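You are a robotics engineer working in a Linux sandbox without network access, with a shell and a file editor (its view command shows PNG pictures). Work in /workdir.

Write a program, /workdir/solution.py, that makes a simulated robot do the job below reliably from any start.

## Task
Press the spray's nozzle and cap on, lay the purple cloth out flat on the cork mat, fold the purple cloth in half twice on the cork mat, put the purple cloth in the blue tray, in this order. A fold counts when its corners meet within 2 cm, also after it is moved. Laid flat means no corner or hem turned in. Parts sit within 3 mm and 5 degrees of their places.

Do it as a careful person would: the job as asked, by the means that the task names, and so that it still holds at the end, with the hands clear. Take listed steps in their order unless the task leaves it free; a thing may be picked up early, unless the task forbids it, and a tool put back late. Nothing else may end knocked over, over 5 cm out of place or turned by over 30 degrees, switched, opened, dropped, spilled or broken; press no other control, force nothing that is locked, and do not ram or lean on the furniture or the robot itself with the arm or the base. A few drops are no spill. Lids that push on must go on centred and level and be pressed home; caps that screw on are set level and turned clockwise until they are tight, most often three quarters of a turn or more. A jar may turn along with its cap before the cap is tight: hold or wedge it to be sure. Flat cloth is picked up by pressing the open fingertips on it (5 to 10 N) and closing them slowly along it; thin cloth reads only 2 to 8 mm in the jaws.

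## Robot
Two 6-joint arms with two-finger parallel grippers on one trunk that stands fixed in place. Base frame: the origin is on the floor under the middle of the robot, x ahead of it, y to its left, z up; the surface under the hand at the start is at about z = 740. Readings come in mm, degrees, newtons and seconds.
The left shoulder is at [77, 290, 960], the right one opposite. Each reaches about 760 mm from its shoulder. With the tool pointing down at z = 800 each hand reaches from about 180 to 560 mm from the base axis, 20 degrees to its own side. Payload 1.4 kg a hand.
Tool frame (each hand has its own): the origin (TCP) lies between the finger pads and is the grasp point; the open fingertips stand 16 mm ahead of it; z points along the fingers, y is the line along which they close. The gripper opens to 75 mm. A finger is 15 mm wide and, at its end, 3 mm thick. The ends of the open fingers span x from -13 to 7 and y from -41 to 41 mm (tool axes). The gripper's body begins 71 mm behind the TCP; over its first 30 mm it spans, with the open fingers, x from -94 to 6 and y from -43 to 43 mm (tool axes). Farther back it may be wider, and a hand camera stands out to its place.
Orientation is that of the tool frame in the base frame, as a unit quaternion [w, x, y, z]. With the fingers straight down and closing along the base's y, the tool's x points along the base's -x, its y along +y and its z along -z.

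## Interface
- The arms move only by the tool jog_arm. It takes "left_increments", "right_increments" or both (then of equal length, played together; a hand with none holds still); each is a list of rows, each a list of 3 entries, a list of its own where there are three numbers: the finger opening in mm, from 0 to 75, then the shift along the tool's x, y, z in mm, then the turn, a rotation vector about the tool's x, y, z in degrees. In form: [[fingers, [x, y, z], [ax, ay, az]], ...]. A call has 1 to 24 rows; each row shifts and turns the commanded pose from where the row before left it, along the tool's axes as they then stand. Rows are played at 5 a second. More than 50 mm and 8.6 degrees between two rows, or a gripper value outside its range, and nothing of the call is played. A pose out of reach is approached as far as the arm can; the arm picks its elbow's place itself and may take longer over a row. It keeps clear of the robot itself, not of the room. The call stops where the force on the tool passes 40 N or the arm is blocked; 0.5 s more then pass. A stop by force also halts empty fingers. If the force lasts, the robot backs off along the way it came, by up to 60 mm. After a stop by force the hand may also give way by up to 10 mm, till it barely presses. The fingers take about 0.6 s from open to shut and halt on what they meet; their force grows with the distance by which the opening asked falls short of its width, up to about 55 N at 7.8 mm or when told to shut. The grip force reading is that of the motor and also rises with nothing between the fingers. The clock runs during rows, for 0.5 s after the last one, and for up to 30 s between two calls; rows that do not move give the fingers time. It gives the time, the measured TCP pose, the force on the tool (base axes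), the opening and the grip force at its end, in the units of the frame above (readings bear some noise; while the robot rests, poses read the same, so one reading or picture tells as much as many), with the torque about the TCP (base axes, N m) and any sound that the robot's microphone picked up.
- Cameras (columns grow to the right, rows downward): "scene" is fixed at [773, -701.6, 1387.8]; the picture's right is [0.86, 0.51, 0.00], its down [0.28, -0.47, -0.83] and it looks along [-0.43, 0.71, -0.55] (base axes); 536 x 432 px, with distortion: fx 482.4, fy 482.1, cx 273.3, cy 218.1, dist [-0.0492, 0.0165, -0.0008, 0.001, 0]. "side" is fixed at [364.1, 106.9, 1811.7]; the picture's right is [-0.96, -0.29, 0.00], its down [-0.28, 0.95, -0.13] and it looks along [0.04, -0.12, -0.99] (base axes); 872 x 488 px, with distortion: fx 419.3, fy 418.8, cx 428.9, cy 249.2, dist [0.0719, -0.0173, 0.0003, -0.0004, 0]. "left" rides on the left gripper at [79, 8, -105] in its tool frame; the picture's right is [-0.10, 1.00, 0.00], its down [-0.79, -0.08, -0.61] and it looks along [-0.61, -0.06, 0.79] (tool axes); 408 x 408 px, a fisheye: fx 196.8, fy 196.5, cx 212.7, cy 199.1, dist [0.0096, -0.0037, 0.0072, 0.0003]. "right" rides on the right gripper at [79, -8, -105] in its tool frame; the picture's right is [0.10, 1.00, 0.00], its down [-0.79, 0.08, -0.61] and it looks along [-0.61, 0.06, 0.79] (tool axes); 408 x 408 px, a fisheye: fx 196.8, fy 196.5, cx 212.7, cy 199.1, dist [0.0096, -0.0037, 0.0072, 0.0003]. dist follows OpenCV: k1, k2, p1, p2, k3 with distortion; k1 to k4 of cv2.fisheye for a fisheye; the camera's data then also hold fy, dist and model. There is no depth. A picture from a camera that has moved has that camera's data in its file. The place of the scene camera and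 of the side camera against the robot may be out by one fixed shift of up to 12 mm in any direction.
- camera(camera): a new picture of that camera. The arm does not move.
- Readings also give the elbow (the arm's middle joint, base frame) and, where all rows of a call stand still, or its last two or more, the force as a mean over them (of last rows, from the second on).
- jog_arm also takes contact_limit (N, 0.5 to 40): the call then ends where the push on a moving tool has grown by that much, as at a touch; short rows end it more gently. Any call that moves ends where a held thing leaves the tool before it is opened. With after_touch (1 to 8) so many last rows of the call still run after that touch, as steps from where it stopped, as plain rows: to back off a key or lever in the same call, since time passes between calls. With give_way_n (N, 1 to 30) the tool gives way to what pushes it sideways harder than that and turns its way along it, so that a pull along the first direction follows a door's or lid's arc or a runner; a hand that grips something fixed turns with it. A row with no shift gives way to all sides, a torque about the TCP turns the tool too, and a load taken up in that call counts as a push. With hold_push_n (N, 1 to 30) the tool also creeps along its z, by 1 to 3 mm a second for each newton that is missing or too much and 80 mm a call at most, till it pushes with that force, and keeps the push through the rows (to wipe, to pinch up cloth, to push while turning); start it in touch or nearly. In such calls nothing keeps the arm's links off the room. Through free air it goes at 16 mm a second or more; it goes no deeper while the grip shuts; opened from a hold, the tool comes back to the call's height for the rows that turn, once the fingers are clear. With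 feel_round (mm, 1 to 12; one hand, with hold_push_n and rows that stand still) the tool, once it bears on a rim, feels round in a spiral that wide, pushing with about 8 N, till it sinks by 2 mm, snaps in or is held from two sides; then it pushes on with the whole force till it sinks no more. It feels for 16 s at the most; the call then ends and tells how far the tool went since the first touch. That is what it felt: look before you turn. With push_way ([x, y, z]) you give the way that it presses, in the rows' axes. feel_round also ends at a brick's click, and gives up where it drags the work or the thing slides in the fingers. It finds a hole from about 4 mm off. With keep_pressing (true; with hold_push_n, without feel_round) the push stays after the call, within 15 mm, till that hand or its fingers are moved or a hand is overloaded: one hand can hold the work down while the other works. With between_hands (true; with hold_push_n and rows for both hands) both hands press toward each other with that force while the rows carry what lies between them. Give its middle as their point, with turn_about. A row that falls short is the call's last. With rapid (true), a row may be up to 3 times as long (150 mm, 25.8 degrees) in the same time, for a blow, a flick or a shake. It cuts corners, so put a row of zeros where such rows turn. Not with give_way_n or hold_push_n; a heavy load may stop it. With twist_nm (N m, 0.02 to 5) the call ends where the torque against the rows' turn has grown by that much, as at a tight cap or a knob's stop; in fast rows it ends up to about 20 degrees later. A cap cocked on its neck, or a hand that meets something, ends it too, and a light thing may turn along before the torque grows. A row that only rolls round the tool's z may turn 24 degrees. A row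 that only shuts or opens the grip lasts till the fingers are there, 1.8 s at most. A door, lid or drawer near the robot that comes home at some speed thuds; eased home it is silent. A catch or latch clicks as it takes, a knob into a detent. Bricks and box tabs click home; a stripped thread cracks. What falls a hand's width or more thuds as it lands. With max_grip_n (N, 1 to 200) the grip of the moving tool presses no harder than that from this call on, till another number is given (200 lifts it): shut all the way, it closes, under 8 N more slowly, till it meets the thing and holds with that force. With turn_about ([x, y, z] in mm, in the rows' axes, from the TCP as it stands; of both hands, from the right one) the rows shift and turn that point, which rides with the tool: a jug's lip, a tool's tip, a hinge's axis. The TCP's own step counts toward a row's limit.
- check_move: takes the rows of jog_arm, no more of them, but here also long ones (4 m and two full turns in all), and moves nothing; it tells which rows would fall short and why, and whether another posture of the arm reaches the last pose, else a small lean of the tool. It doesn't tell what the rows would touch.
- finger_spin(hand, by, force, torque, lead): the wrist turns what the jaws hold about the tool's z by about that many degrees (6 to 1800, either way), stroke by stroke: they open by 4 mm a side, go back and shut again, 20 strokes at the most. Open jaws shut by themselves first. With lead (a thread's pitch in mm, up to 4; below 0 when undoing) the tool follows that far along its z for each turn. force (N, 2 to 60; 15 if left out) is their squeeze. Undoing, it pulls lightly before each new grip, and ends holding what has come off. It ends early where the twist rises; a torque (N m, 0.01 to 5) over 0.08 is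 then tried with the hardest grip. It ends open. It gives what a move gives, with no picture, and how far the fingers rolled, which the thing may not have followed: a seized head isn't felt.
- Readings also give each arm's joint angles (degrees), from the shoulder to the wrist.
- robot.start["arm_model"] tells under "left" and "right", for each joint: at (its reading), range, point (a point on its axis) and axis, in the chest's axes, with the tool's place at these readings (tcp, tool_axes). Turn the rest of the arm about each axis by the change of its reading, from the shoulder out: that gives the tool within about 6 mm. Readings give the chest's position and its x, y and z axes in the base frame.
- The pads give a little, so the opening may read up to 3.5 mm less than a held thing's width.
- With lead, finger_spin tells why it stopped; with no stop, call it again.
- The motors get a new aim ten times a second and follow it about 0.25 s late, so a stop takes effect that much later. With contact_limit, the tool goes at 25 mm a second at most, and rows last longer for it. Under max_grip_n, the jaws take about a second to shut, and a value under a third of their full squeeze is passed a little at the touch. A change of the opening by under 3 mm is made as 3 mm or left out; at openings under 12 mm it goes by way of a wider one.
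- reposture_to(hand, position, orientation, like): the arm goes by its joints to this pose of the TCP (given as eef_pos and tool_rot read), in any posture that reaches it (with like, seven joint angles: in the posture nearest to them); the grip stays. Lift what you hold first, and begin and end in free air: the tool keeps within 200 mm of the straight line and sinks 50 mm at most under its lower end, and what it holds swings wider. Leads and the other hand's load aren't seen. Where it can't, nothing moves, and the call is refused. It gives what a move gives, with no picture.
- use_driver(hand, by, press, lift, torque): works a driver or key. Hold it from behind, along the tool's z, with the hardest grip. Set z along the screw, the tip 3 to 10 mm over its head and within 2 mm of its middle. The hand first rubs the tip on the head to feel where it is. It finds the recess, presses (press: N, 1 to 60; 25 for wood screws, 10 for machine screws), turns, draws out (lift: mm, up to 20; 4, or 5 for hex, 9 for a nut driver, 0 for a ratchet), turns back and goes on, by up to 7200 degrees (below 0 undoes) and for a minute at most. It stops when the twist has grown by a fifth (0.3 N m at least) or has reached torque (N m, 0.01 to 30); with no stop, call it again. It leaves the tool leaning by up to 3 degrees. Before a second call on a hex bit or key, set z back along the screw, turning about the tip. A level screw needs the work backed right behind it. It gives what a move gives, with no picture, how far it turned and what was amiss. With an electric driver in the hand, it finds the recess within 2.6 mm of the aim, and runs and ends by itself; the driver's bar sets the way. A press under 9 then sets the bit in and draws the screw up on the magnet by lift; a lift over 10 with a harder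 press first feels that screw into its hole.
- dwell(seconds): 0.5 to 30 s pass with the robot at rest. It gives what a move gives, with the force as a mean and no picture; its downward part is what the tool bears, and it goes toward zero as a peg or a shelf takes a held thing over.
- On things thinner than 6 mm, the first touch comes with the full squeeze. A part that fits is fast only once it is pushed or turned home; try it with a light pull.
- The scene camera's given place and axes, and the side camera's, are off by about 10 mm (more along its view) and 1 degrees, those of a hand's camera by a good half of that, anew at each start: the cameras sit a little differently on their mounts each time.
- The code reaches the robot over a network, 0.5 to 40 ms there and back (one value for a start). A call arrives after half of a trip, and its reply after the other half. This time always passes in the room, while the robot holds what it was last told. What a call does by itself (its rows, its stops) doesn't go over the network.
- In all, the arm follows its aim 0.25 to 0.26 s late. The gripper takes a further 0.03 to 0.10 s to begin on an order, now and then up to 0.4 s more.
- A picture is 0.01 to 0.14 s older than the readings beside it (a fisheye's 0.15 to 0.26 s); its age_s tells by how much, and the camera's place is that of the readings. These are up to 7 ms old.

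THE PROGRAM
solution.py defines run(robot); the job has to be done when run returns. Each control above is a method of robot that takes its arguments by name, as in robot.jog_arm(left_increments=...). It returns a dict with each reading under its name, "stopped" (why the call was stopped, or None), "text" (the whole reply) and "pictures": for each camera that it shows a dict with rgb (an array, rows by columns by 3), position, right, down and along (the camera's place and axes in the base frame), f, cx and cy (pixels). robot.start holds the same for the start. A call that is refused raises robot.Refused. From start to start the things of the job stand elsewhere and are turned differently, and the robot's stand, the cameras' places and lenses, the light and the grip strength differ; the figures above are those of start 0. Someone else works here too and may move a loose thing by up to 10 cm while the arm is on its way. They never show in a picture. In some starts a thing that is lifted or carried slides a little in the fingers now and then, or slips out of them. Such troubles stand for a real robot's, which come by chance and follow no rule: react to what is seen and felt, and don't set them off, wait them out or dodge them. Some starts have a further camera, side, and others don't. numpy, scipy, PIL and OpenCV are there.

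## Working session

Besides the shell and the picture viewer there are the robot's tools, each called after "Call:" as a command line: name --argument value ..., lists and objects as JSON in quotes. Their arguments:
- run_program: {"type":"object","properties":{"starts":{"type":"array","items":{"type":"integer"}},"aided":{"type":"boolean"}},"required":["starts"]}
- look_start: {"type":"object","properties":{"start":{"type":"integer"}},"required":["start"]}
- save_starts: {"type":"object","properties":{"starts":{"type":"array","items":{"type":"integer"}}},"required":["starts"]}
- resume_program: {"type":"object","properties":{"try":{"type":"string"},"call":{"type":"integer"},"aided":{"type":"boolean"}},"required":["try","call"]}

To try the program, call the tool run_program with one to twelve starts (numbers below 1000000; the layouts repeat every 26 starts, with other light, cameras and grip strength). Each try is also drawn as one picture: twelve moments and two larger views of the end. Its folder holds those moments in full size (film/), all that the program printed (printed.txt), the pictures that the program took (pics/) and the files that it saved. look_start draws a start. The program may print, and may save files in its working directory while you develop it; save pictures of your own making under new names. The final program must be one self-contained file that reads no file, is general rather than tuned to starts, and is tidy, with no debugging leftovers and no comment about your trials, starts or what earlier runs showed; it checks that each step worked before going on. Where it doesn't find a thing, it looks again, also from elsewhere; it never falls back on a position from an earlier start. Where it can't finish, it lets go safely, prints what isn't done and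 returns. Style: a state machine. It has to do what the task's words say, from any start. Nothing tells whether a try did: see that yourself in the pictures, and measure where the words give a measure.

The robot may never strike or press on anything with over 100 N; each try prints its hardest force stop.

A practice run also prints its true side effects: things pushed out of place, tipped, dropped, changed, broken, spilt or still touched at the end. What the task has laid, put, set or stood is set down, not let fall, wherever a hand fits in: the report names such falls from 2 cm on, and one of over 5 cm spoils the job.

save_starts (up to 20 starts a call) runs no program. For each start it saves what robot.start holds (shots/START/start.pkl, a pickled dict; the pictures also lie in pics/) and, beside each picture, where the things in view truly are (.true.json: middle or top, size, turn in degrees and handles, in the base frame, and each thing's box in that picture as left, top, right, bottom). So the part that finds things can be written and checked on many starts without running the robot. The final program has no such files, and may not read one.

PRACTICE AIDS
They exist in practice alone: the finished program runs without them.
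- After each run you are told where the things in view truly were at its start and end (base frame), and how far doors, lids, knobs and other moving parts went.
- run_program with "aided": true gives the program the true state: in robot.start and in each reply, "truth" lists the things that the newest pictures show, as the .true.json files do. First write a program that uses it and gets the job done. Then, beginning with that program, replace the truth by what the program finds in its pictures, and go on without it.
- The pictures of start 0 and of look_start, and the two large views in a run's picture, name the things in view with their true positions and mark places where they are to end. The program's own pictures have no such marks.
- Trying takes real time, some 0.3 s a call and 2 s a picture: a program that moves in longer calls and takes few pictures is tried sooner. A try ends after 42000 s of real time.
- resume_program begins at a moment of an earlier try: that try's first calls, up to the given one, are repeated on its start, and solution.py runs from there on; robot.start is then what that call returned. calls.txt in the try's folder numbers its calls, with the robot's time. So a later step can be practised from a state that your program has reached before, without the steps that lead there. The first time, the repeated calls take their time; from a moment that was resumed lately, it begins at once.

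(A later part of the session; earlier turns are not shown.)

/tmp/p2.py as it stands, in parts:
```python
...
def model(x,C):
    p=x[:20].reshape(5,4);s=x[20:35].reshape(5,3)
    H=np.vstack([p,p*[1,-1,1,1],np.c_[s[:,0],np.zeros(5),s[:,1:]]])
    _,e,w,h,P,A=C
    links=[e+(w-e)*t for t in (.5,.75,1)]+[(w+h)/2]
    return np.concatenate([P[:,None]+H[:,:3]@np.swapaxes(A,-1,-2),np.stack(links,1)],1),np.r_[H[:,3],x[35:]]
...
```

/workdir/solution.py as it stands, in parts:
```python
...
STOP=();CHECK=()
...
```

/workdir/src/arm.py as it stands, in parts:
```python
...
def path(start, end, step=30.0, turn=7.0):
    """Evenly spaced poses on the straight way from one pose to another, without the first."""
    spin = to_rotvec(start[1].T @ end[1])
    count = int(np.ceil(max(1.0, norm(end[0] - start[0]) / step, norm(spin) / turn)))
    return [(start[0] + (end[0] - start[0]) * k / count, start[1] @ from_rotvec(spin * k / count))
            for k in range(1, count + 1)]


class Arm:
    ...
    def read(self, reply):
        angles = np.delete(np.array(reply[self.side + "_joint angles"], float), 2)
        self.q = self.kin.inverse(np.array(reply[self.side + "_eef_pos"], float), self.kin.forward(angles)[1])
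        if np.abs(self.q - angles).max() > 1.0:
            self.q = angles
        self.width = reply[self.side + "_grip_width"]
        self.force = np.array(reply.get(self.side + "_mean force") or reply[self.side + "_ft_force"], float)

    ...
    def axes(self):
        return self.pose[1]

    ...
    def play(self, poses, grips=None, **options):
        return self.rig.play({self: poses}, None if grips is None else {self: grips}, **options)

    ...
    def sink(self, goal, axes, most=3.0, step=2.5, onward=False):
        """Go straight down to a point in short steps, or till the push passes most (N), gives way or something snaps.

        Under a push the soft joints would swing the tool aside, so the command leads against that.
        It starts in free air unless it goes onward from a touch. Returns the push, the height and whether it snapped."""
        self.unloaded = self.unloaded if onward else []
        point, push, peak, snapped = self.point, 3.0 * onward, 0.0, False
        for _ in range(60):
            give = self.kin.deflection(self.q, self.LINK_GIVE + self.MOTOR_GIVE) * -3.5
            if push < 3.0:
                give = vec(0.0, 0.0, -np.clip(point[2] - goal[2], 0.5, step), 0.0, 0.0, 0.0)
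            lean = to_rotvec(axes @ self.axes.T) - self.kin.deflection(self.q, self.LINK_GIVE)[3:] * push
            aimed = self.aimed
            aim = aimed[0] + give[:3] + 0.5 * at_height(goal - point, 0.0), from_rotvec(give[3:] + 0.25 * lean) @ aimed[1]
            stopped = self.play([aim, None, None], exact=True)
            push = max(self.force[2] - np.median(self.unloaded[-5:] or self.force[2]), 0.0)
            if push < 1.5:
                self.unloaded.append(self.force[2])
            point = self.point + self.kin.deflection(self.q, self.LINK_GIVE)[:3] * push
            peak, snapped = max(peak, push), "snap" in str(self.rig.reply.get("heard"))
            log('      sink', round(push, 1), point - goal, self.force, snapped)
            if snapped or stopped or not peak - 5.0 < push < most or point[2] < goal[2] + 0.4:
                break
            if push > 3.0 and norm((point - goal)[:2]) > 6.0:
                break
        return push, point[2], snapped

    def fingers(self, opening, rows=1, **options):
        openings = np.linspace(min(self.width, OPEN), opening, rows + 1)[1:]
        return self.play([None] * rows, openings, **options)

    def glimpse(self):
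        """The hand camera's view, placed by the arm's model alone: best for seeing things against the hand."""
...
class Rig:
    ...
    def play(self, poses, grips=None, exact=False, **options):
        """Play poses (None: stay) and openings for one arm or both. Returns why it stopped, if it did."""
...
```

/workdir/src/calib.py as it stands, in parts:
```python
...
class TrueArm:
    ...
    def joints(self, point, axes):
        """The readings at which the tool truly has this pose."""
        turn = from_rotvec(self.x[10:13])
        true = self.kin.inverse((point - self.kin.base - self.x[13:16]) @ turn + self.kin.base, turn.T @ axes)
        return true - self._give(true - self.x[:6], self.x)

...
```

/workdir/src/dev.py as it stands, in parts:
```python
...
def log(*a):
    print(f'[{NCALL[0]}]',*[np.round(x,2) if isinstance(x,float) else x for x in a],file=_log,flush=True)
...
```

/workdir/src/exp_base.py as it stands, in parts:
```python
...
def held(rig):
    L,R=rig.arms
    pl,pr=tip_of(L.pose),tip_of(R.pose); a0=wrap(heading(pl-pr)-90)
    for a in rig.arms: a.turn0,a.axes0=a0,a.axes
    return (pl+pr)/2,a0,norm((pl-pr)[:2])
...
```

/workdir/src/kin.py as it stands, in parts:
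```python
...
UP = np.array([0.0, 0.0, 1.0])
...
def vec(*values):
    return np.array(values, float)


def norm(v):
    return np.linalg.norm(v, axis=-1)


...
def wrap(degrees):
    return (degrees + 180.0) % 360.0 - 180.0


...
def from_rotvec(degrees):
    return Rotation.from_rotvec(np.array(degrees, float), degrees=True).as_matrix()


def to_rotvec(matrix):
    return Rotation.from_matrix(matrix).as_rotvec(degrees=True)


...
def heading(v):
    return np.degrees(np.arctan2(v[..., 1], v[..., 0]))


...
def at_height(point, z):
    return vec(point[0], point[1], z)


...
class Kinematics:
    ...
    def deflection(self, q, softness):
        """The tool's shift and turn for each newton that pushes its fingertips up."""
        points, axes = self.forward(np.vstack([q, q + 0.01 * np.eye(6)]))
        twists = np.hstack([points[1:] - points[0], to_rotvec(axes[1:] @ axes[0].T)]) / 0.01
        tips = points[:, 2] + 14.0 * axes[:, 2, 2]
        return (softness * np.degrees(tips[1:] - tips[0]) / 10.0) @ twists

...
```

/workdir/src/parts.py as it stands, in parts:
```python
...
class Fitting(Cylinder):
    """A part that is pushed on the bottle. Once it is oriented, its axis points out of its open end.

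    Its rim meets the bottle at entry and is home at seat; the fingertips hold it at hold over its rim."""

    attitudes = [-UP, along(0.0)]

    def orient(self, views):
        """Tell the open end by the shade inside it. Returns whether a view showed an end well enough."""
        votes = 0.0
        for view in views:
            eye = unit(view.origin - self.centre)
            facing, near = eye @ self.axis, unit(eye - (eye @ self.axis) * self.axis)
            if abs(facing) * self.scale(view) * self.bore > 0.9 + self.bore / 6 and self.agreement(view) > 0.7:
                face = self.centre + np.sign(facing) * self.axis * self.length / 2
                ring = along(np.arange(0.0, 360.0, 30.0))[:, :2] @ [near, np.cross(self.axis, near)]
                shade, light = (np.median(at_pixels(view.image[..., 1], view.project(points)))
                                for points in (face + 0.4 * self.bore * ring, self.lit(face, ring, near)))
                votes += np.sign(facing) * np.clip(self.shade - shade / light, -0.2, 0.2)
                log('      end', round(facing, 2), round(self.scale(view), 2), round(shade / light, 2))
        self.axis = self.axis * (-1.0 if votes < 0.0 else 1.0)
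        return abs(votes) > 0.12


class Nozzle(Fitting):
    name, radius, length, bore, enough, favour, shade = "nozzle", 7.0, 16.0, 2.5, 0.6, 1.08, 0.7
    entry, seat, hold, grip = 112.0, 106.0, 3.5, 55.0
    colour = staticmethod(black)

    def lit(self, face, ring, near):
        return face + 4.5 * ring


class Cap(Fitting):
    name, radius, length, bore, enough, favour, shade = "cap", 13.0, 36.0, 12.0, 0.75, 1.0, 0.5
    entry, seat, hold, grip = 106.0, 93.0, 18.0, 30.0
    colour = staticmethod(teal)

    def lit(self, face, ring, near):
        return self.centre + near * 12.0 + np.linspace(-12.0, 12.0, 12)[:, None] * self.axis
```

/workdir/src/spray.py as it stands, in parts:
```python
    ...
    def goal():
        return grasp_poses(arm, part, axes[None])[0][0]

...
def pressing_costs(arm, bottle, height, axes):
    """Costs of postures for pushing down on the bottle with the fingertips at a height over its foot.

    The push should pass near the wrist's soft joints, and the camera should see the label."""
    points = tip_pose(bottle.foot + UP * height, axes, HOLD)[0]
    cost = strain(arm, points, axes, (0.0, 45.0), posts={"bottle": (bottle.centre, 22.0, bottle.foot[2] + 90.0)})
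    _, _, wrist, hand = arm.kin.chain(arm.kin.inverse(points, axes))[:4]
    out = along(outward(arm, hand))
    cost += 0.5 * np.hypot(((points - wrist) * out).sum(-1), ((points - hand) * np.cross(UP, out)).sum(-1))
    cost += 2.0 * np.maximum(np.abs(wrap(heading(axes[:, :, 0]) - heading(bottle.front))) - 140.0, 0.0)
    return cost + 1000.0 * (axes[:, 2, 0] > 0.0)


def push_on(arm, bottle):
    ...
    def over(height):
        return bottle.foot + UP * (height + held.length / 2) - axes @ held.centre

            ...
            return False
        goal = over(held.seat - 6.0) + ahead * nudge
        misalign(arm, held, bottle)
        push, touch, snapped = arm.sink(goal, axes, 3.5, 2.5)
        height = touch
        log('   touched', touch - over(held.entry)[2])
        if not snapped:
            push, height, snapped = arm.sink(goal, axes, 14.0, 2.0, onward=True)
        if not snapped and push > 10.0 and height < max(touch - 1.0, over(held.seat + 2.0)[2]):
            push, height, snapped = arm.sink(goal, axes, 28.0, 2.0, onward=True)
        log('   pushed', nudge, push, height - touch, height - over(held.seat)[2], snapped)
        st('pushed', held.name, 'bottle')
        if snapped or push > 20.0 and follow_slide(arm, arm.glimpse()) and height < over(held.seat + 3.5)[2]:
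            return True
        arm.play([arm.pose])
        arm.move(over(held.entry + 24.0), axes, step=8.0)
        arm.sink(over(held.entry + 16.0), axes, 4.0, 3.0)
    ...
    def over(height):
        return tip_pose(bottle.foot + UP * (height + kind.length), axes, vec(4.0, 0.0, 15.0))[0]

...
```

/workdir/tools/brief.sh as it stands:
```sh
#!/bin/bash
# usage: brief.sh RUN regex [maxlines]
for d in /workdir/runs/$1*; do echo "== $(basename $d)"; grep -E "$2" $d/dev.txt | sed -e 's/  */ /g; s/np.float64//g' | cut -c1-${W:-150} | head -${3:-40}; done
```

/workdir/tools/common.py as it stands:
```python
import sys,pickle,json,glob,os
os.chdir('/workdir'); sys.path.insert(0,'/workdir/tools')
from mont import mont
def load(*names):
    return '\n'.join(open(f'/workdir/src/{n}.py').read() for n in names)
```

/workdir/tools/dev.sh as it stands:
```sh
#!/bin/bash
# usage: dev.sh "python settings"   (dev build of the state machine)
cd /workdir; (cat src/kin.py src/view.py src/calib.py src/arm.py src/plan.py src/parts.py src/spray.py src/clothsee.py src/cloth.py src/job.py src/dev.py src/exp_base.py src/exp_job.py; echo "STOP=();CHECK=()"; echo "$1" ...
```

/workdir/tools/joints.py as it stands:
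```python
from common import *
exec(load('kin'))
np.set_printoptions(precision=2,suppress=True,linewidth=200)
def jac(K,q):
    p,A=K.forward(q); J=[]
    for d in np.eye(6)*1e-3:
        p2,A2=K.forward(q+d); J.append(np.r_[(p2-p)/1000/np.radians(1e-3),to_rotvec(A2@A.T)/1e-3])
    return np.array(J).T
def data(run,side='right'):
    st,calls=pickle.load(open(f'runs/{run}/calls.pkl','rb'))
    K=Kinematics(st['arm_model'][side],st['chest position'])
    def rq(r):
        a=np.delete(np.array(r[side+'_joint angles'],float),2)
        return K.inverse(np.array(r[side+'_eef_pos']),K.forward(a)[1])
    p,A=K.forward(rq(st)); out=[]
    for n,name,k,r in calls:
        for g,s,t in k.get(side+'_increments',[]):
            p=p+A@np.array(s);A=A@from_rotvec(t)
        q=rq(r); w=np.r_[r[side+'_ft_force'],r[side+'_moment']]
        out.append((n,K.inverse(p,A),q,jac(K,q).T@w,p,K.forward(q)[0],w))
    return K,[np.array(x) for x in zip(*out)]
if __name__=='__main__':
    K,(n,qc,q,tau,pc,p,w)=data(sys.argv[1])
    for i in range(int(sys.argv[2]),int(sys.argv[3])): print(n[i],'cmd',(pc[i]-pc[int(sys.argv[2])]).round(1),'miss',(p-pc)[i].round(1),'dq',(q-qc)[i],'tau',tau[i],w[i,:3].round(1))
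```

```bash
cd /workdir; cat > /tmp/a.py <<'EOF'
import sys; sys.path.insert(0,'tools')
from joints import *
K,(n,qc,q,tau,pc,p,w)=data('022_start19')
i0=list(n).index(220)
for i in range(i0,i0+22): print(n[i],'cmd',(qc[i]-qc[i0])[:5],'act',(q[i]-qc[i0])[:5],'p',(p[i]-p[i0]).round(1),w[i,:3].round(1))
print(q[i0]); print(jac(K,q[i0])[:3].T*17.45)
EOF
python3 /tmp/a.py | sed 's/  */ /g'
```

```text
220 cmd [0. 0. 0. 0. 0.] act [ -1.68 -14.6 17.18 -11.51 -5.01] p [0. 0. 0.] [1.2 0.8 1.8]
222 cmd [-0.02 0.15 0. -0.15 0.02] act [ -1.69 -16.64 21.67 -14.76 -5.02] p [ 0.1 -0.1 -0.6] [2.4 0.8 5.2]
223 cmd [-0.03 0.28 0. -0.08 0.04] act [ -1.66 -18.27 25.18 -17.04 -4.9 ] p [-1.3 -0.1 -1.4] [2.4 1.6 4.8]
224 cmd [-0.06 0.42 0. 0.12 0.03] act [ -1.76 -18.4 25.45 -16.58 -4.99] p [-3.7 -0.8 -2.9] [-3.6 0.1 0.6]
225 cmd [-0.05 0.63 0. 0.06 0.04] act [ -1.74 -19.06 27.12 -18.58 -4.98] p [-1.3 -0.6 -2.4] [0.9 0.9 6.7]
226 cmd [-0.04 0.75 0. 0.44 0.05] act [ -1.68 -19.31 27.71 -18.83 -4.91] p [-2.1 -0.1 -3.1] [-1.5 0.6 4.8]
227 cmd [-0.06 0.37 1.1 0.14 0.04] act [ -1.7 -19.01 26.98 -17.59 -4.85] p [-4.4 -0.4 -4.3] [-2.8 1.1 3.8]
228 cmd [-0.08 -1.52 5.41 -2.11 0.02] act [ -1.71 -19.17 27.91 -19.07 -4.83] p [-2. -0.6 -5.3] [0.4 1.2 8.1]
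229 cmd [-0.12 -0.73 4.83 -0.05 -0.14] act [ -1.63 -19.23 29.58 -17.47 -4.77] p [-13.2 0.2 -19.4] [-2.5 0.5 0.7]
230 cmd [-0.18 1.96 0. 1.6 -0.2 ] act [ -1.59 -18. 27.82 -17.75 -4.71] p [ -7.4 0.4 -20.1] [1.8 0.2 6. ]
231 cmd [-0.25 2.19 0. 1.11 -0.27] act [ -1.65 -17.71 27.36 -17.57 -4.69] p [ -6.8 -0.3 -20.5] [-3.4 0.4 2.3]
232 cmd [-0.28 0.11 4.74 -1.81 -0.33] act [ -1.82 -17.81 28.12 -19.44 -4.83] p [ -2.6 -1.9 -20.3] [1.3 0.3 7.8]
233 cmd [-0.23 -2.59 10.53 -4.75 -0.35] act [ -1.79 -18.5 30.12 -19.25 -4.91] p [ -9.4 -1.2 -26.8] [0.2 0.9 0.9]
234 cmd [-0.22 -2.11 10.14 -5.17 -0.37] act [ -1.73 -18.24 30.31 -19.9 -4.87] p [ -8. -0.7 -29.4] [2. 0.4 1. ]
235 cmd [-0.23 -2.22 10.88 -6.09 -0.39] act [ -1.77 -17.49 29.28 -19.71 -4.9 ] p [ -5.9 -1.1 -30.8] [-3.4 -0.3 1.8]
236 cmd [-0.22 -3.21 13.38 -7.85 -0.41] act [ -1.68 -17.72 30.09 -20.69 -5.01] p [ -4.9 0.1 -31.6] [2.1 0.6 4. ]
237 cmd [-0.26 -4.19 15.76 -9.37 -0.41] act [ -1.65 -17.8 30.58 -21.41 -4.99] p [ -4. 0.3 -32.5] [0.8 0. 5. ]
238 cmd [-0.35 -4.51 17.52 -9.03 -0.55] act [ -1.72 -18.38 32.36 -22.9 -4.96] p [ -4.4 -0.5 -34.8] [0.6 0.6 6.4]
239 cmd [-0.39 -4.47 18.56 -8.18 -0.7 ] act [ -1.79 -18.1 32.13 -22.66 -5.01] p [ -4.8 -1.2 -36.8] [-1.5 -0.2 6.2]
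240 cmd [-0.41 -4.35 19.55 -7.45 -0.84] act [ -1.76 -17.64 31.65 -22.53 -4.89] p [ -4.1 -1.2 -38.7] [-1.9 0.8 11.5]
241 cmd [-0.42 -4.61 21.29 -6.96 -1.03] act [ -1.72 -18.33 33.66 -24.15 -4.67] p [ -4.9 -1.5 -41.1] [-0.4 0. 18.3]
242 cmd [-0.46 -3.84 21.09 -5.69 -1.27] act [ -1.74 -17.53 32.42 -23.31 -4.68] p [ -4.4 -1.7 -43.2] [-2.7 0.1 20.3]
[ -0.32 62.2 30.94 44.55 101.28 16.28]
[[ 0.42 11.02 0. ]
 [ -0.63 0. -10.67]
 [ -2.78 0.02 -6.59]
 [ -3.59 0.02 -2.27]
 [ -0.26 -2.89 0.26]
 [ 0.26 0.72 0.04]]
```

```bash
cd /workdir; python3 - <<'EOF'
p='src/arm.py'; s=open(p).read()
a=s.index('        self.unloaded = self.unloaded if onward'); b=s.index('    def fingers(')
s=s[:a]+'''        self.unloaded = self.unloaded if onward else []
        point, push, peak, snapped = self.point, 3.0 * onward, 0.0, False
        for _ in range(70):
            give = vec(0.0, 0.0, -np.clip(point[2] - goal[2], 0.5, step), 0.0, 0.0, 0.0)
            if push:
                give = self.kin.deflection(self.q, self.LINK_GIVE + self.MOTOR_GIVE)
                give *= -min(3.0, 4.0 / give[2])
            lean = to_rotvec(axes @ self.axes.T) - self.kin.deflection(self.q, self.LINK_GIVE)[3:] * push
            lean *= 0.25 * (norm(lean) > 1.5)
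            aside = at_height(goal - point, 0.0) * (0.8 if push else 0.45)
            aimed = self.aimed
            stopped = self.play([(aimed[0] + give[:3] + aside, from_rotvec(give[3:] + lean) @ aimed[1]), None, None], exact=True)
            recent = self.unloaded[-8:] or [self.force[2]]
            push = self.force[2] - np.median(recent)
            if push < np.clip(np.ptp(recent) + 1.5, 3.0, 6.0):
                self.unloaded.append(self.force[2])
                push = 0.0
            point = self.point + self.kin.deflection(self.q, self.LINK_GIVE)[:3] * push
            peak, snapped = max(peak, push), "snap" in str(self.rig.reply.get("heard"))
            log('      sink', round(push, 1), point - goal, self.force, snapped)
            if snapped or stopped or push > most or peak > max(push + 6.0, 9.0) or point[2] < goal[2] + 0.4:
                break
            if push and norm((point - goal)[:2]) > 7.0:
                break
        return push, point[2], snapped

'''+s[b:]
open(p,'w').write(s)
p='src/parts.py'; s=open(p).read()
s=s.replace("entry, seat, hold, grip = 106.0, 93.0, 18.0, 30.0","entry, seat, hold, grip = 116.0, 92.0, 16.0, 30.0").replace("Its rim meets the bottle at entry and is home at seat","Its rim comes to the bottle's top near entry and is home at seat")
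s=s.replace("112.0, 106.0, 3.5","112.0, 106.3, 3.5")
open(p,'w').write(s)
p='src/spray.py'; s=open(p).read()
s=s.replace("    cost += 2.0 * np.maximum(np.abs(wrap(heading(axes","    cost += 2.0 * np.maximum(50.0 - arm.model.joints(points + UP * 25.0, axes)[:, 2], 0.0)\n    cost += 2.0 * np.maximum(np.abs(wrap(heading(axes")
s=s.replace("The push should pass near the wrist's soft joints, and the camera should see the label.","The push should pass near the wrist's soft joints, the elbow be well bent and the camera see the label.")
s=s.replace("height < max(touch - 1.0, over(held.seat + 2.0)[2])","height < max(touch - 1.0, over(held.seat + 3.0)[2])")
open(p,'w').write(s)
EOF
tools/dev.sh "CHECK=('inspect_part',)"
```

```text
(no output)
```

Call:
run_program --starts '[2,7,12,17,23,6]' --aided true

```text
start 2: the program ran to its end; ended at 550 s after 470 calls; force stops 0; side effects: none; picture: runs/023_start2/film.png
truly, at the start (base frame, mm): screen spray bottle middle [296.0, -282.0, 797.0], turned -51.0 degrees; black spray nozzle middle [410.0, -270.0, 748.0], turned 41.0 degrees; teal spray cap middle [606.0, -227.0, 753.0], turned -101.0 degrees; purple cloth middle [356.0, 263.0, 757.0], its own corners [[438.0, 274.0, 742.0], [401.0, 203.0, 741.0], [280.0, 263.0, 741.0], [301.0, 387.0, 741.0]], 32% lying open; cork mat top [388.0, -20.0, 743.0], turned -90.0 degrees; blue tray top [583.0, 310.0, 744.0], turned -90.0 degrees; new display middle [341.0, -406.0, 755.0], turned -90.0 degrees; cracked display middle [408.0, -557.0, 775.0], turned -90.0 degrees; blue keypad cover middle [408.0, -583.0, 777.0], turned -90.0 degrees; small parts board middle [413.0, -406.0, 746.0], turned -90.0 degrees; blue tray middle [583.0, 310.0,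 755.0], turned -90.0 degrees; red scrap tray middle [413.0, -751.0, 752.0], turned -90.0 degrees; keypad cellphone leaflet middle [647.0, -583.0, 873.0], turned -90.0 degrees
truly, at the end (base frame, mm): screen spray bottle middle [297.0, -282.0, 797.0], turned -51.0 degrees; black spray nozzle middle [296.0, -282.0, 854.0], turned 71.0 degrees; teal spray cap middle [470.0, -177.0, 756.0], turned -132.0 degrees; purple cloth middle [356.0, 263.0, 757.0], its own corners [[438.0, 274.0, 742.0], [401.0, 203.0, 741.0], [280.0, 263.0, 741.0], [301.0, 387.0, 741.0]], 32% lying open; cork mat top [388.0, -20.0, 743.0], turned -90.0 degrees; blue tray top [583.0, 310.0, 744.0], turned -90.0 degrees; small parts board middle [413.0, -406.0, 746.0], turned -90.0 degrees; new display middle [341.0, -406.0, 755.0], turned -90.0 degrees; blue tray middle [583.0, 310.0, 755.0], turned -90.0 degrees; cracked display middle [408.0, -557.0, 775.0], turned -90.0 degrees
EXC "{name} did not work in {most} goes")
<run_path>.GiveUp: standing the cap up did not work in 8 goes

start 7: the program ran to its end; ended at 364 s after 290 calls; force stops 0; side effects: none; picture: runs/023_start7/film.png
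truly, at the start (base frame, mm): screen spray bottle middle [505.0, -296.0, 797.0], turned -22.0 degrees; black spray nozzle middle [681.0, -186.0, 748.0], turned -71.0 degrees; teal spray cap middle [388.0, -263.0, 753.0], turned 121.0 degrees; purple cloth middle [397.0, 373.0, 760.0], its own corners [[476.0, 394.0, 754.0], [451.0, 316.0, 742.0], [315.0, 346.0, 741.0], [345.0, 479.0, 743.0]], 28% lying open; cork mat top [438.0, -20.0, 743.0], turned -90.0 degrees; blue tray top [633.0, 310.0, 744.0], turned -90.0 degrees; new display middle [391.0, -406.0, 755.0], turned -90.0 degrees; cracked display middle [458.0, -557.0, 775.0], turned -90.0 degrees; blue keypad cover middle [458.0, -583.0, 777.0], turned -90.0 degrees; small parts board middle [463.0, -406.0, 746.0], turned -90.0 degrees; blue tray middle [633.0, 310.0, 755.0], turned -90.0 degrees; red scrap tray middle [463.0, -751.0, 752.0], turned -90.0 degrees
truly, at the end (base frame, mm): screen spray bottle middle [505.0, -296.0, 797.0], turned -22.0 degrees; black spray nozzle middle [681.0, -186.0, 748.0], turned -71.0 degrees; teal spray cap middle [388.0, -263.0, 753.0], turned 121.0 degrees; purple cloth middle [397.0, 373.0, 760.0], its own corners [[476.0, 394.0, 754.0], [451.0, 316.0, 742.0], [315.0, 346.0, 741.0], [345.0, 479.0, 743.0]], 28% lying open; cork mat top [438.0, -20.0, 743.0], turned -90.0 degrees; blue tray top [633.0, 310.0, 744.0], turned -90.0 degrees; small parts board middle [463.0, -406.0, 746.0], turned -90.0 degrees; new display middle [391.0, -406.0, 755.0], turned -90.0 degrees; blue tray middle [633.0, 310.0, 755.0], turned -90.0 degrees
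EXC name} did not work in {most} goes")
<run_path>.GiveUp: putting the nozzle on did not work in 9 goes

start 12: the program ran to its end; ended at 479 s after 436 calls; force stops 0; side effects: none; picture: runs/023_start12/film.png
truly, at the start (base frame, mm): screen spray bottle middle [421.0, -286.0, 797.0], turned 59.0 degrees; black spray nozzle middle [697.0, -268.0, 748.0], turned -175.0 degrees; teal spray cap middle [570.0, -238.0, 753.0], turned 137.0 degrees; purple cloth middle [417.0, 320.0, 758.0], its own corners [[500.0, 334.0, 741.0], [463.0, 258.0, 742.0], [325.0, 313.0, 741.0], [362.0, 434.0, 741.0]], 30% lying open; cork mat top [488.0, -20.0, 743.0], turned -90.0 degrees; blue tray top [683.0, 310.0, 744.0], turned -90.0 degrees; new display middle [441.0, -406.0, 755.0], turned -90.0 degrees; cracked display middle [508.0, -557.0, 775.0], turned -90.0 degrees; blue keypad cover middle [508.0, -583.0, 777.0], turned -90.0 degrees; small parts board middle [513.0, -406.0, 746.0], turned -90.0 degrees
truly, at the end (base frame, mm): screen spray bottle middle [421.0, -286.0, 797.0], turned 58.0 degrees; black spray nozzle middle [420.0, -286.0, 854.0], turned 53.0 degrees; teal spray cap middle [421.0, -286.0, 850.0], turned 102.0 degrees; purple cloth middle [417.0, 320.0, 758.0], its own corners [[500.0, 334.0, 741.0], [463.0, 258.0, 742.0], [325.0, 313.0, 741.0], [362.0, 434.0, 741.0]], 30% lying open; cork mat top [488.0, -20.0, 743.0], turned -90.0 degrees; blue tray top [683.0, 310.0, 744.0], turned -90.0 degrees; new display middle [441.0, -406.0, 755.0], turned -90.0 degrees; small parts board middle [513.0, -406.0, 746.0], turned -90.0 degrees; cracked display middle [508.0, -557.0, 775.0], turned -90.0 degrees; blue keypad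 cover middle [508.0, -583.0, 777.0], turned -90.0 degrees

start 17: the program ran to its end; ended at 313 s after 279 calls; force stops 0; side effects: none; picture: runs/023_start17/film.png
truly, at the start (base frame, mm): screen spray bottle middle [410.0, -359.0, 797.0], turned -82.0 degrees; black spray nozzle middle [466.0, -319.0, 748.0], turned 95.0 degrees; teal spray cap middle [761.0, -252.0, 753.0], turned 161.0 degrees; purple cloth middle [462.0, 263.0, 758.0], its own corners [[533.0, 300.0, 741.0], [535.0, 210.0, 747.0], [393.0, 217.0, 741.0], [374.0, 354.0, 741.0]], 28% lying open; cork mat top [538.0, -70.0, 743.0], turned -90.0 degrees; blue tray top [733.0, 260.0, 744.0], turned -90.0 degrees; new display middle [491.0, -456.0, 755.0], turned -90.0 degrees; cracked display middle [558.0, -607.0, 775.0], turned -90.0 degrees; small parts board middle [563.0, -456.0, 746.0], turned -90.0 degrees; blue keypad cover middle [558.0, -633.0, 777.0], turned -90.0 degrees
truly, at the end (base frame, mm): screen spray bottle middle [410.0, -360.0, 797.0], turned -82.0 degrees; black spray nozzle middle [410.0, -360.0, 854.0], turned 85.0 degrees; teal spray cap middle [761.0, -252.0, 753.0], turned 161.0 degrees; purple cloth middle [462.0, 263.0, 758.0], its own corners [[533.0, 300.0, 741.0], [535.0, 210.0, 747.0], [393.0, 217.0, 741.0], [374.0, 354.0, 741.0]], 28% lying open; cork mat top [538.0, -70.0, 743.0], turned -90.0 degrees; blue tray top [733.0, 260.0, 744.0], turned -90.0 degrees; small parts board middle [563.0, -456.0, 746.0], turned -90.0 degrees; new display middle [491.0, -456.0, 755.0], turned -90.0 degrees; cracked display middle [558.0, -607.0, 775.0], turned -90.0 degrees; blue keypad cover middle [558.0, -633.0, 777.0], turned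 -90.0 degrees; keypad cellphone leaflet middle [797.0, -633.0, 873.0], turned -90.0 degrees
EXC "{name} did not work in {most} goes")
<run_path>.GiveUp: standing the cap up did not work in 8 goes

start 23: the program ran to its end; ended at 461 s after 414 calls; force stops 0; side effects: none; picture: runs/023_start23/film.png
truly, at the start (base frame, mm): screen spray bottle middle [651.0, -265.0, 797.0], turned -25.0 degrees; black spray nozzle middle [417.0, -266.0, 748.0], turned 78.0 degrees; teal spray cap middle [362.0, -373.0, 753.0], turned -177.0 degrees; purple cloth middle [456.0, 295.0, 758.0], its own corners [[540.0, 304.0, 741.0], [505.0, 225.0, 747.0], [371.0, 290.0, 741.0], [474.0, 379.0, 744.0]], 26% lying open; cork mat top [488.0, -20.0, 743.0], turned -90.0 degrees; blue tray top [683.0, 310.0, 744.0], turned -90.0 degrees; new display middle [441.0, -406.0, 755.0], turned -90.0 degrees; steel display retainer middle [508.0, -557.0, 775.0], turned -90.0 degrees; cracked display middle [508.0, -557.0, 775.0], turned -90.0 degrees; blue keypad cover middle [508.0, -583.0, 777.0], turned -90.0 degrees; small parts board middle [513.0, -406.0, 746.0], turned -90.0 degrees
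truly, at the end (base frame, mm): screen spray bottle middle [655.0, -258.0, 797.0], turned -21.0 degrees; black spray nozzle middle [655.0, -258.0, 854.0], turned 96.0 degrees; teal spray cap middle [655.0, -258.0, 850.0], turned 110.0 degrees; purple cloth middle [456.0, 295.0, 758.0], its own corners [[540.0, 304.0, 741.0], [505.0, 225.0, 747.0], [371.0, 290.0, 741.0], [474.0, 379.0, 744.0]], 26% lying open; cork mat top [488.0, -20.0, 743.0], turned -90.0 degrees; blue tray top [683.0, 310.0, 744.0], turned -90.0 degrees; small parts board middle [513.0, -406.0, 746.0], turned -90.0 degrees; new display middle [441.0, -406.0, 755.0], turned -90.0 degrees; steel display retainer middle [508.0, -557.0, 775.0], turned -90.0 degrees; cracked display middle [508.0, -557.0, 775.0], turned -90.0 degrees; keypad cellphone leaflet middle [747.0, -583.0, 873.0], turned -90.0 degrees; blue keypad cover middle [508.0, -583.0, 777.0], turned -90.0 degrees

start 6: the program ran to its end; ended at 347 s after 314 calls; force stops 0; side effects: none; picture: runs/023_start6/film.png
truly, at the start (base frame, mm): screen spray bottle middle [599.0, -309.0, 797.0], turned 13.0 degrees; black spray nozzle middle [357.0, -319.0, 748.0], turned -60.0 degrees; teal spray cap middle [430.0, -328.0, 753.0], turned -111.0 degrees; purple cloth middle [398.0, 292.0, 759.0], its own corners [[478.0, 321.0, 741.0], [451.0, 239.0, 742.0], [314.0, 256.0, 741.0], [339.0, 386.0, 741.0]], 28% lying open; cork mat top [438.0, -70.0, 743.0], turned -90.0 degrees; blue tray top [633.0, 260.0, 744.0], turned -90.0 degrees; new display middle [391.0, -456.0, 755.0], turned -90.0 degrees; cracked display middle [458.0, -607.0, 775.0], turned -90.0 degrees; small parts board middle [463.0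, -456.0, 746.0], turned -90.0 degrees; blue keypad cover middle [458.0, -633.0, 777.0], turned -90.0 degrees
truly, at the end (base frame, mm): screen spray bottle middle [602.0, -308.0, 797.0], turned 13.0 degrees; black spray nozzle middle [602.0, -308.0, 854.0], turned -44.0 degrees; teal spray cap middle [602.0, -308.0, 850.0], turned 94.0 degrees; purple cloth middle [398.0, 292.0, 759.0], its own corners [[478.0, 321.0, 741.0], [451.0, 239.0, 742.0], [314.0, 256.0, 741.0], [339.0, 386.0, 741.0]], 28% lying open; cork mat top [438.0, -70.0, 743.0], turned -90.0 degrees; blue tray top [633.0, 260.0, 744.0], turned -90.0 degrees; small parts board middle [463.0, -456.0, 746.0], turned -90.0 degrees; new display middle [391.0, -456.0, 755.0], turned -90.0 degrees; cracked display middle [458.0, -607.0, 775.0], turned -90.0 degrees; keypad cellphone leaflet middle [697.0, -633.0, 873.0], turned -90.0 degrees; blue tray middle [633.0, 260.0, 755.0], turned -90.0 degrees; blue keypad cover middle [458.0, -633.0, 777.0], turned -90.0 degrees
```

```bash
cd /workdir; W=125 tools/brief.sh 023 "FAILED|MISAL|\] +pushed [-0-9]|RESULT|   turn|Error|GiveUp|END|STOP" 22
```

```text
== 023_start12
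[89] STOP jog_arm stopped in row 13 (right hand): the held thing left the tool; the commanded pose is now the measured one
[91] FAILED the nozzle slipped out of the fingers
[113] turn nozzle (19, 7) (-90, 7) 466.97 5.6 [-0. 1. 0.]
[161] turn nozzle (90, 48) (105, -42) 59.26 24.78 [-0. -0. -1.]
[233] MISALIGN ahead -1.3 side -0.1 z 0.4 (-4, 10)
[249] pushed 0.0 17.08 -4.98 -0.15 True
[257] RESULT nozzle [ 0. 0. -0.9] [1.0, 0.54, 1.0, 0.0]
[274] turn cap (125, -28) (19, -28) 444.97 44.0 [0.9 0.5 0. ]
[323] turn cap (20, 48) (100, -42) 26.6 5.6 [-0. -0. -1.]
[407] MISALIGN ahead -0.6 side 0.9 z 1.0 (14, 10)
[428] pushed 0.0 14.5 -0.83 0.06 True
[436] RESULT cap [ 0. 0. -0.4] [1.0, 0.49, 0.97, 0.0]
[436] END {'finding the mat': 1, 'putting the nozzle on': 2, 'fetching the nozzle': 1, 'standing the nozzle up': 2, 'putting 
== 023_start17
[94] MISALIGN ahead 1.0 side -0.8 z 0.7 (-14, 10)
[110] pushed 0.0 17.01 -5.29 0.07 True
[118] RESULT nozzle [0. 0. 0.3] [0.59, 0.76, 0.65, 0.52]
[135] turn cap (0, 55) (-59, 50) 1806.51 1155.43 [-0.2 1. 0.1]
[135] FAILED the cap is out of reach
[153] turn cap (5, 53) (-59, 50) 1796.37 1238.01 [-0.1 1. 0. ]
[153] FAILED the cap is out of reach
[171] turn cap (0, 53) (-59, 50) 1784.39 1216.04 [-0.2 1. 0. ]
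[171] FAILED the cap is out of reach
[189] turn cap (0, 55) (-59, 50) 1809.52 1162.19 [-0.1 1. 0.1]
[189] FAILED the cap is out of reach
[207] turn cap (0, 53) (-59, 50) 1779.43 1211.08 [-0.2 1. 0. ]
[207] FAILED the cap is out of reach
[225] turn cap (5, 53) (-59, 50) 1792.93 1232.56 [-0.1 1. 0. ]
[225] FAILED the cap is out of reach
[243] turn cap (5, 53) (-59, 50) 1792.25 1229.91 [-0.1 1. 0. ]
[243] FAILED the cap is out of reach
[261] turn cap (5, 53) (-59, 50) 1796.66 1237.79 [-0.1 1. 0. ]
[261] FAILED the cap is out of reach
 raise GiveUp(f"{name} did not work in {most} goes")
<run_path>.GiveUp: standing the cap up did not work in 8 goes
== 023_start2
[97] MISALIGN ahead 0.1 side 1.0 z 0.1 (4, 10)
[113] pushed 0.0 14.69 -4.55 0.17 True
[121] RESULT nozzle [ 0. 0. -0.5] [0.76, 0.78, 0.89, 0.46]
[138] turn cap (-105, -5) (19, -5) 428.66 27.91 [0.9 0.4 0. ]
[164] STOP jog_arm stopped in row 14 (right hand): the held thing left the tool; the commanded pose is now the measured one
[166] FAILED the cap slipped out of the fingers
[188] turn cap (140, -45) (-55, 45) 30.4 6.4 [ 0. 0. -1.]
[209] FAILED the fingers did not come down round the cap
[230] turn cap (140, -45) (-55, 45) 30.4 6.4 [ 0. 0. -1.]
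[250] FAILED the fingers did not come down round the cap
[268] turn cap (140, -45) (-55, 45) 36.1 7.6 [ 0. 0. -1.]
[288] FAILED the fingers did not come down round the cap
[309] turn cap (140, -45) (-55, 45) 30.4 6.4 [ 0. 0. -1.]
[328] FAILED the fingers did not come down round the cap
[346] turn cap (140, -45) (-55, 45) 36.1 7.6 [ 0. 0. -1.]
[365] FAILED the fingers did not come down round the cap
[386] turn cap (140, -45) (-55, 45) 30.4 6.4 [ 0. 0. -1.]
[407] FAILED the fingers did not come down round the cap
[428] turn cap (140, -45) (-55, 45) 19.0 4.0 [ 0. 0. -1.]
[449] FAILED the fingers did not come down round the cap
 raise GiveUp(f"{name} did not work in {most} goes")
<run_path>.GiveUp: standing the cap up did not work in 8 goes
== 023_start23
[103] MISALIGN ahead 1.7 side -0.4 z -2.2 (19, 38)
[121] pushed 0.0 17.54 -5.83 3.45 True
[129] RESULT nozzle [0. 0. 0.8] [0.94, 0.74, 0.72, 0.46]
[146] turn cap (4, -33) (-59, 50) 172.9 49.28 [-0.1 0.1 -1. ]
[213] FAILED the fingers did not come down round the cap
[258] FAILED the fingers did not come down round the cap
[325] MISALIGN ahead 1.9 side 0.1 z -1.8 (19, 37)
[348] pushed 0.0 14.08 -0.24 5.09 False
[356] MISALIGN ahead 0.8 side 0.6 z -1.3 (20, 37)
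[373] pushed 1.5 14.04 -1.0 17.49 False
[378] MISALIGN ahead 2.3 side 0.5 z -2.2 (19, 37)
[406] pushed -1.5 19.54 -2.11 3.09 True
[414] RESULT cap [0. 0. 0.8] [0.96, 0.76, 0.92, 0.42]
[414] END {'finding the mat': 1, 'putting the nozzle on': 1, 'putting the cap on': 3, 'standing the cap up': 1}
== 023_start6
[97] MISALIGN ahead 1.3 side 0.4 z -1.0 (9, 28)
[113] pushed 0.0 15.58 -5.27 1.28 True
[121] RESULT nozzle [0. 0. 0.5] [0.81, 0.68, 0.76, 0.22]
[138] turn cap (70, -40) (-59, 50) 76.41 19.05 [ 0. 0. -1.]
[221] MISALIGN ahead 1.3 side 0.6 z -1.8 (-10, 28)
[243] pushed 0.0 14.82 0.82 3.28 False
[253] MISALIGN ahead 0.1 side 0.7 z -1.0 (-10, 28)
[274] pushed 1.5 17.58 -0.12 3.79 False
[284] MISALIGN ahead -0.1 side 0.3 z -1.2 (-10, 28)
[306] pushed -1.5 17.95 -1.16 1.33 True
[314] RESULT cap [0. 0. 1.] [0.91, 0.65, 0.98, 0.2]
[314] END {'finding the mat': 1, 'putting the nozzle on': 1, 'putting the cap on': 1, 'standing the cap up': 1}
== 023_start7
[73] FAILED the nozzle's open end is not to be seen
[100] FAILED the nozzle's open end is not to be seen
[127] FAILED the nozzle's open end is not to be seen
[154] FAILED the nozzle's open end is not to be seen
[181] FAILED the nozzle's open end is not to be seen
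[208] FAILED the nozzle's open end is not to be seen
[235] FAILED the nozzle's open end is not to be seen
[262] FAILED the nozzle's open end is not to be seen
[289] FAILED the nozzle's open end is not to be seen
 raise GiveUp(f"{name} did not work in {most} goes")
<run_path>.GiveUp: putting the nozzle on did not work in 9 goes
```

```bash
cd /workdir; f(){ awk -F'[][]' -v a=$2 -v b=$3 '$2>=a && $2<=b' runs/023_start$1/dev.txt | sed 's/  */ /g;s/False//' | cut -c1-80 | paste - - | cut -c1-165; echo; }; f 2 197 209; f 23 200 213; f 23 246 258; f 23 356 373; f 2 155 166; f 12 84 91
```

```text
[198] close cap [ 478.2 -163.8 756. ] 0.96 True	[199] sink 0.0 [ 0.8 -0.7 25.4] [-0.4 -0.1 0.9] 
[200] sink 0.0 [-0.1 -0.4 21.9] [-1. -0.8 0.6] 	[201] sink 0.0 [-0.1 0.1 19. ] [-0.8 -1. 1.1] 
[202] sink 0.0 [ 0.5 0.3 16. ] [-0.7 -0.8 0.6] 	[203] sink 0.0 [ 0.6 0.3 12.9] [-0.6 -0.4 0.8] 
[204] sink 0.0 [ 0.3 -0. 10.3] [-0.7 -0.8 0.7] 	[205] sink 0.0 [-0.1 0.7 7.8] [-0.1 -0. 0.7] 
[206] sink 0.0 [-0. -0.1 4.4] [-0. -0.1 0.8] 	[207] sink 6.5 [ 1.3 -1.3 7.4] [-2.1 -0.6 7.3] 
[209] grasp [ 478.6 -165.5 756.2] 0.95 [-0.4 0.7 4.7]	[209] FAILED the fingers did not come down round the cap
[209] STATE recover	

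[200] close cap [ 381.5 -152.7 761. ] 0.58 True	[201] sink 0.0 [ 0.4 0.7 30.4] [-0.1 0.1 0.8] 
[202] sink 0.0 [ 0.2 0.2 27.3] [ 0.2 -0.1 0.6] 	[203] sink 0.0 [ 0. 0.4 24.5] [ 0.4 -0.3 0.7] 
[204] sink 0.0 [-0.5 -0.2 21. ] [-0. -0.1 1.4] 	[205] sink 0.0 [ 0.2 0.6 18.2] [-0.2 -0.2 0.7] 
[206] sink 0.0 [-0.6 -0.2 15.4] [-0.2 -0.1 0.8] 	[207] sink 0.0 [ 0.3 -0.1 11.5] [ 0.5 -0.2 0.5] 
[208] sink 0.0 [-0.2 -0. 8.8] [-0. -0.1 0.8] 	[209] sink 0.0 [ 0.5 -0. 5.8] [ 0.2 -0.3 0.9] 
[210] sink 0.0 [-0.2 0.3 2.9] [0.2 0.3 0.5] 	[211] sink 0.0 [ 0.1 -0.4 0.1] [ 0.1 -0.3 0.6] 
[213] grasp [ 382. -153.6 761.2] 0.35 [-0.5 0.5 -0.2]	[213] FAILED the fingers did not come down round the cap
[213] STATE recover	

[246] close cap [ 648.3 -270.4 758. ] 0.57 True	[249] close cap [ 649.5 -268.6 758. ] 0.57 True
[250] sink 0.0 [ 0.8 -3.3 33.2] [-3.1 -1.8 2. ] 	[251] sink 0.0 [ 0.4 -2.6 27.4] [ 1.1 -1.2 1.9] 
[252] sink 0.0 [ 0.6 -1.5 26.1] [ 0.6 -1.7 1.9] 	[253] sink 0.0 [ 0.5 -0.9 24.2] [ 1.1 -1.8 2.1] 
[254] sink 0.0 [ 2.6 -0.6 22.1] [-0.1 -2. 3.9] 	[255] sink 0.0 [ 3.6 -0.4 21.6] [-2.7 -1.8 3.7] 
[256] sink 6.4 [ 7.6 -0.3 24. ] [ 0.8 -1.8 8.4] 	[258] grasp [ 649.7 -266.6 758.3] 0.51 [ 5.4 -2.4 21. ]
[258] FAILED the fingers did not come down round the cap	[258] STATE recover

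[356] slid [ 0.1 -0. 0.1] 0.7	[356] MISALIGN ahead 0.8 side 0.6 z -1.3 (20, 37)
[357] sink 0.0 [-1.6 0.2 43. ] [-2.8 -0. -0.5] 	[358] sink 0.0 [-0.6 0.3 41.6] [-1.1 -0.1 0.1] 
[359] sink 0.0 [ 0.2 -0.5 40.2] [-0.3 0. 0.5] 	[360] sink 0.0 [-0.6 0.1 35.5] [1. 0. 0.4] 
[361] sink 0.0 [-0.3 0.4 33.2] [ 0.7 -0.2 1. ] 	[362] sink 0.0 [ 0.3 0.3 32.5] [-0.4 0. 0.7] 
[363] sink 0.0 [ 0. -0.2 28.8] [-0.2 -0.2 0.5] 	[364] sink 0.0 [-0.5 0.1 24.8] [ 0.4 -0.2 0.6] 
[365] sink 0.0 [-0.2 -0. 24. ] [-0. -0.1 0.6] 	[366] sink 0.0 [ 0.6 -0.1 21.6] [0.1 0.5 0.8] 
[367] sink 5.4 [ 6.6 0.4 24.5] [0.4 0.2 6. ] 	[367] touched -5.51
[368] sink 7.2 [ 3.3 -0.5 23.8] [ 0.4 -0.7 7.8] 	[369] sink 7.6 [ 2.6 0.7 23.6] [0.6 0.1 8.2] 
[370] sink 7.7 [ 2.4 0.8 23.1] [ 1.2 -0.2 8.3] 	[371] sink 9.1 [ 2.8 -0.7 22.7] [-0. 0.3 9.7] 
[372] sink 8.6 [ 1.6 0.8 21.7] [-0.1 -0.3 9.2] 	[373] sink 14.0 [ 2.6 -0.5 23.5] [ 0.8 0. 14.7] 
[373] pushed 1.5 14.04 -1.0 17.49 	[373] pushed [('cap', [649.8, -269.4, 864.0], 111.0, 2), ('bottle', [646.8, -271

[155] sink 0.0 [-0.4 0.2 1.7] [ 1.8 0.1 -0.2] 	[156] sink 0.0 [5.4 0.4 3.4] [-2.3 -0.1 0.6] 
[157] sink 0.0 [-1.3 -0.3 -1.7] [2.2 0.4 2.7] 	[159] grasp [ 623.3 -217.2 753.5] 0.9 [ 0.9 0. -2.2]
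[162] closed 24.9 0.75 [2. 0. 9.5]	[164] STOP jog_arm stopped in row 14 (right hand): the held thing left the tool;
[166] FAILED the cap slipped out of the fingers	[166] STATE recover

[86] closed 12.8 0.5 [4. 0. 9.3]	[89] STOP jog_arm stopped in row 13 (right hand): the held thing left the tool; 
[91] FAILED the nozzle slipped out of the fingers	[91] STATE recover
```

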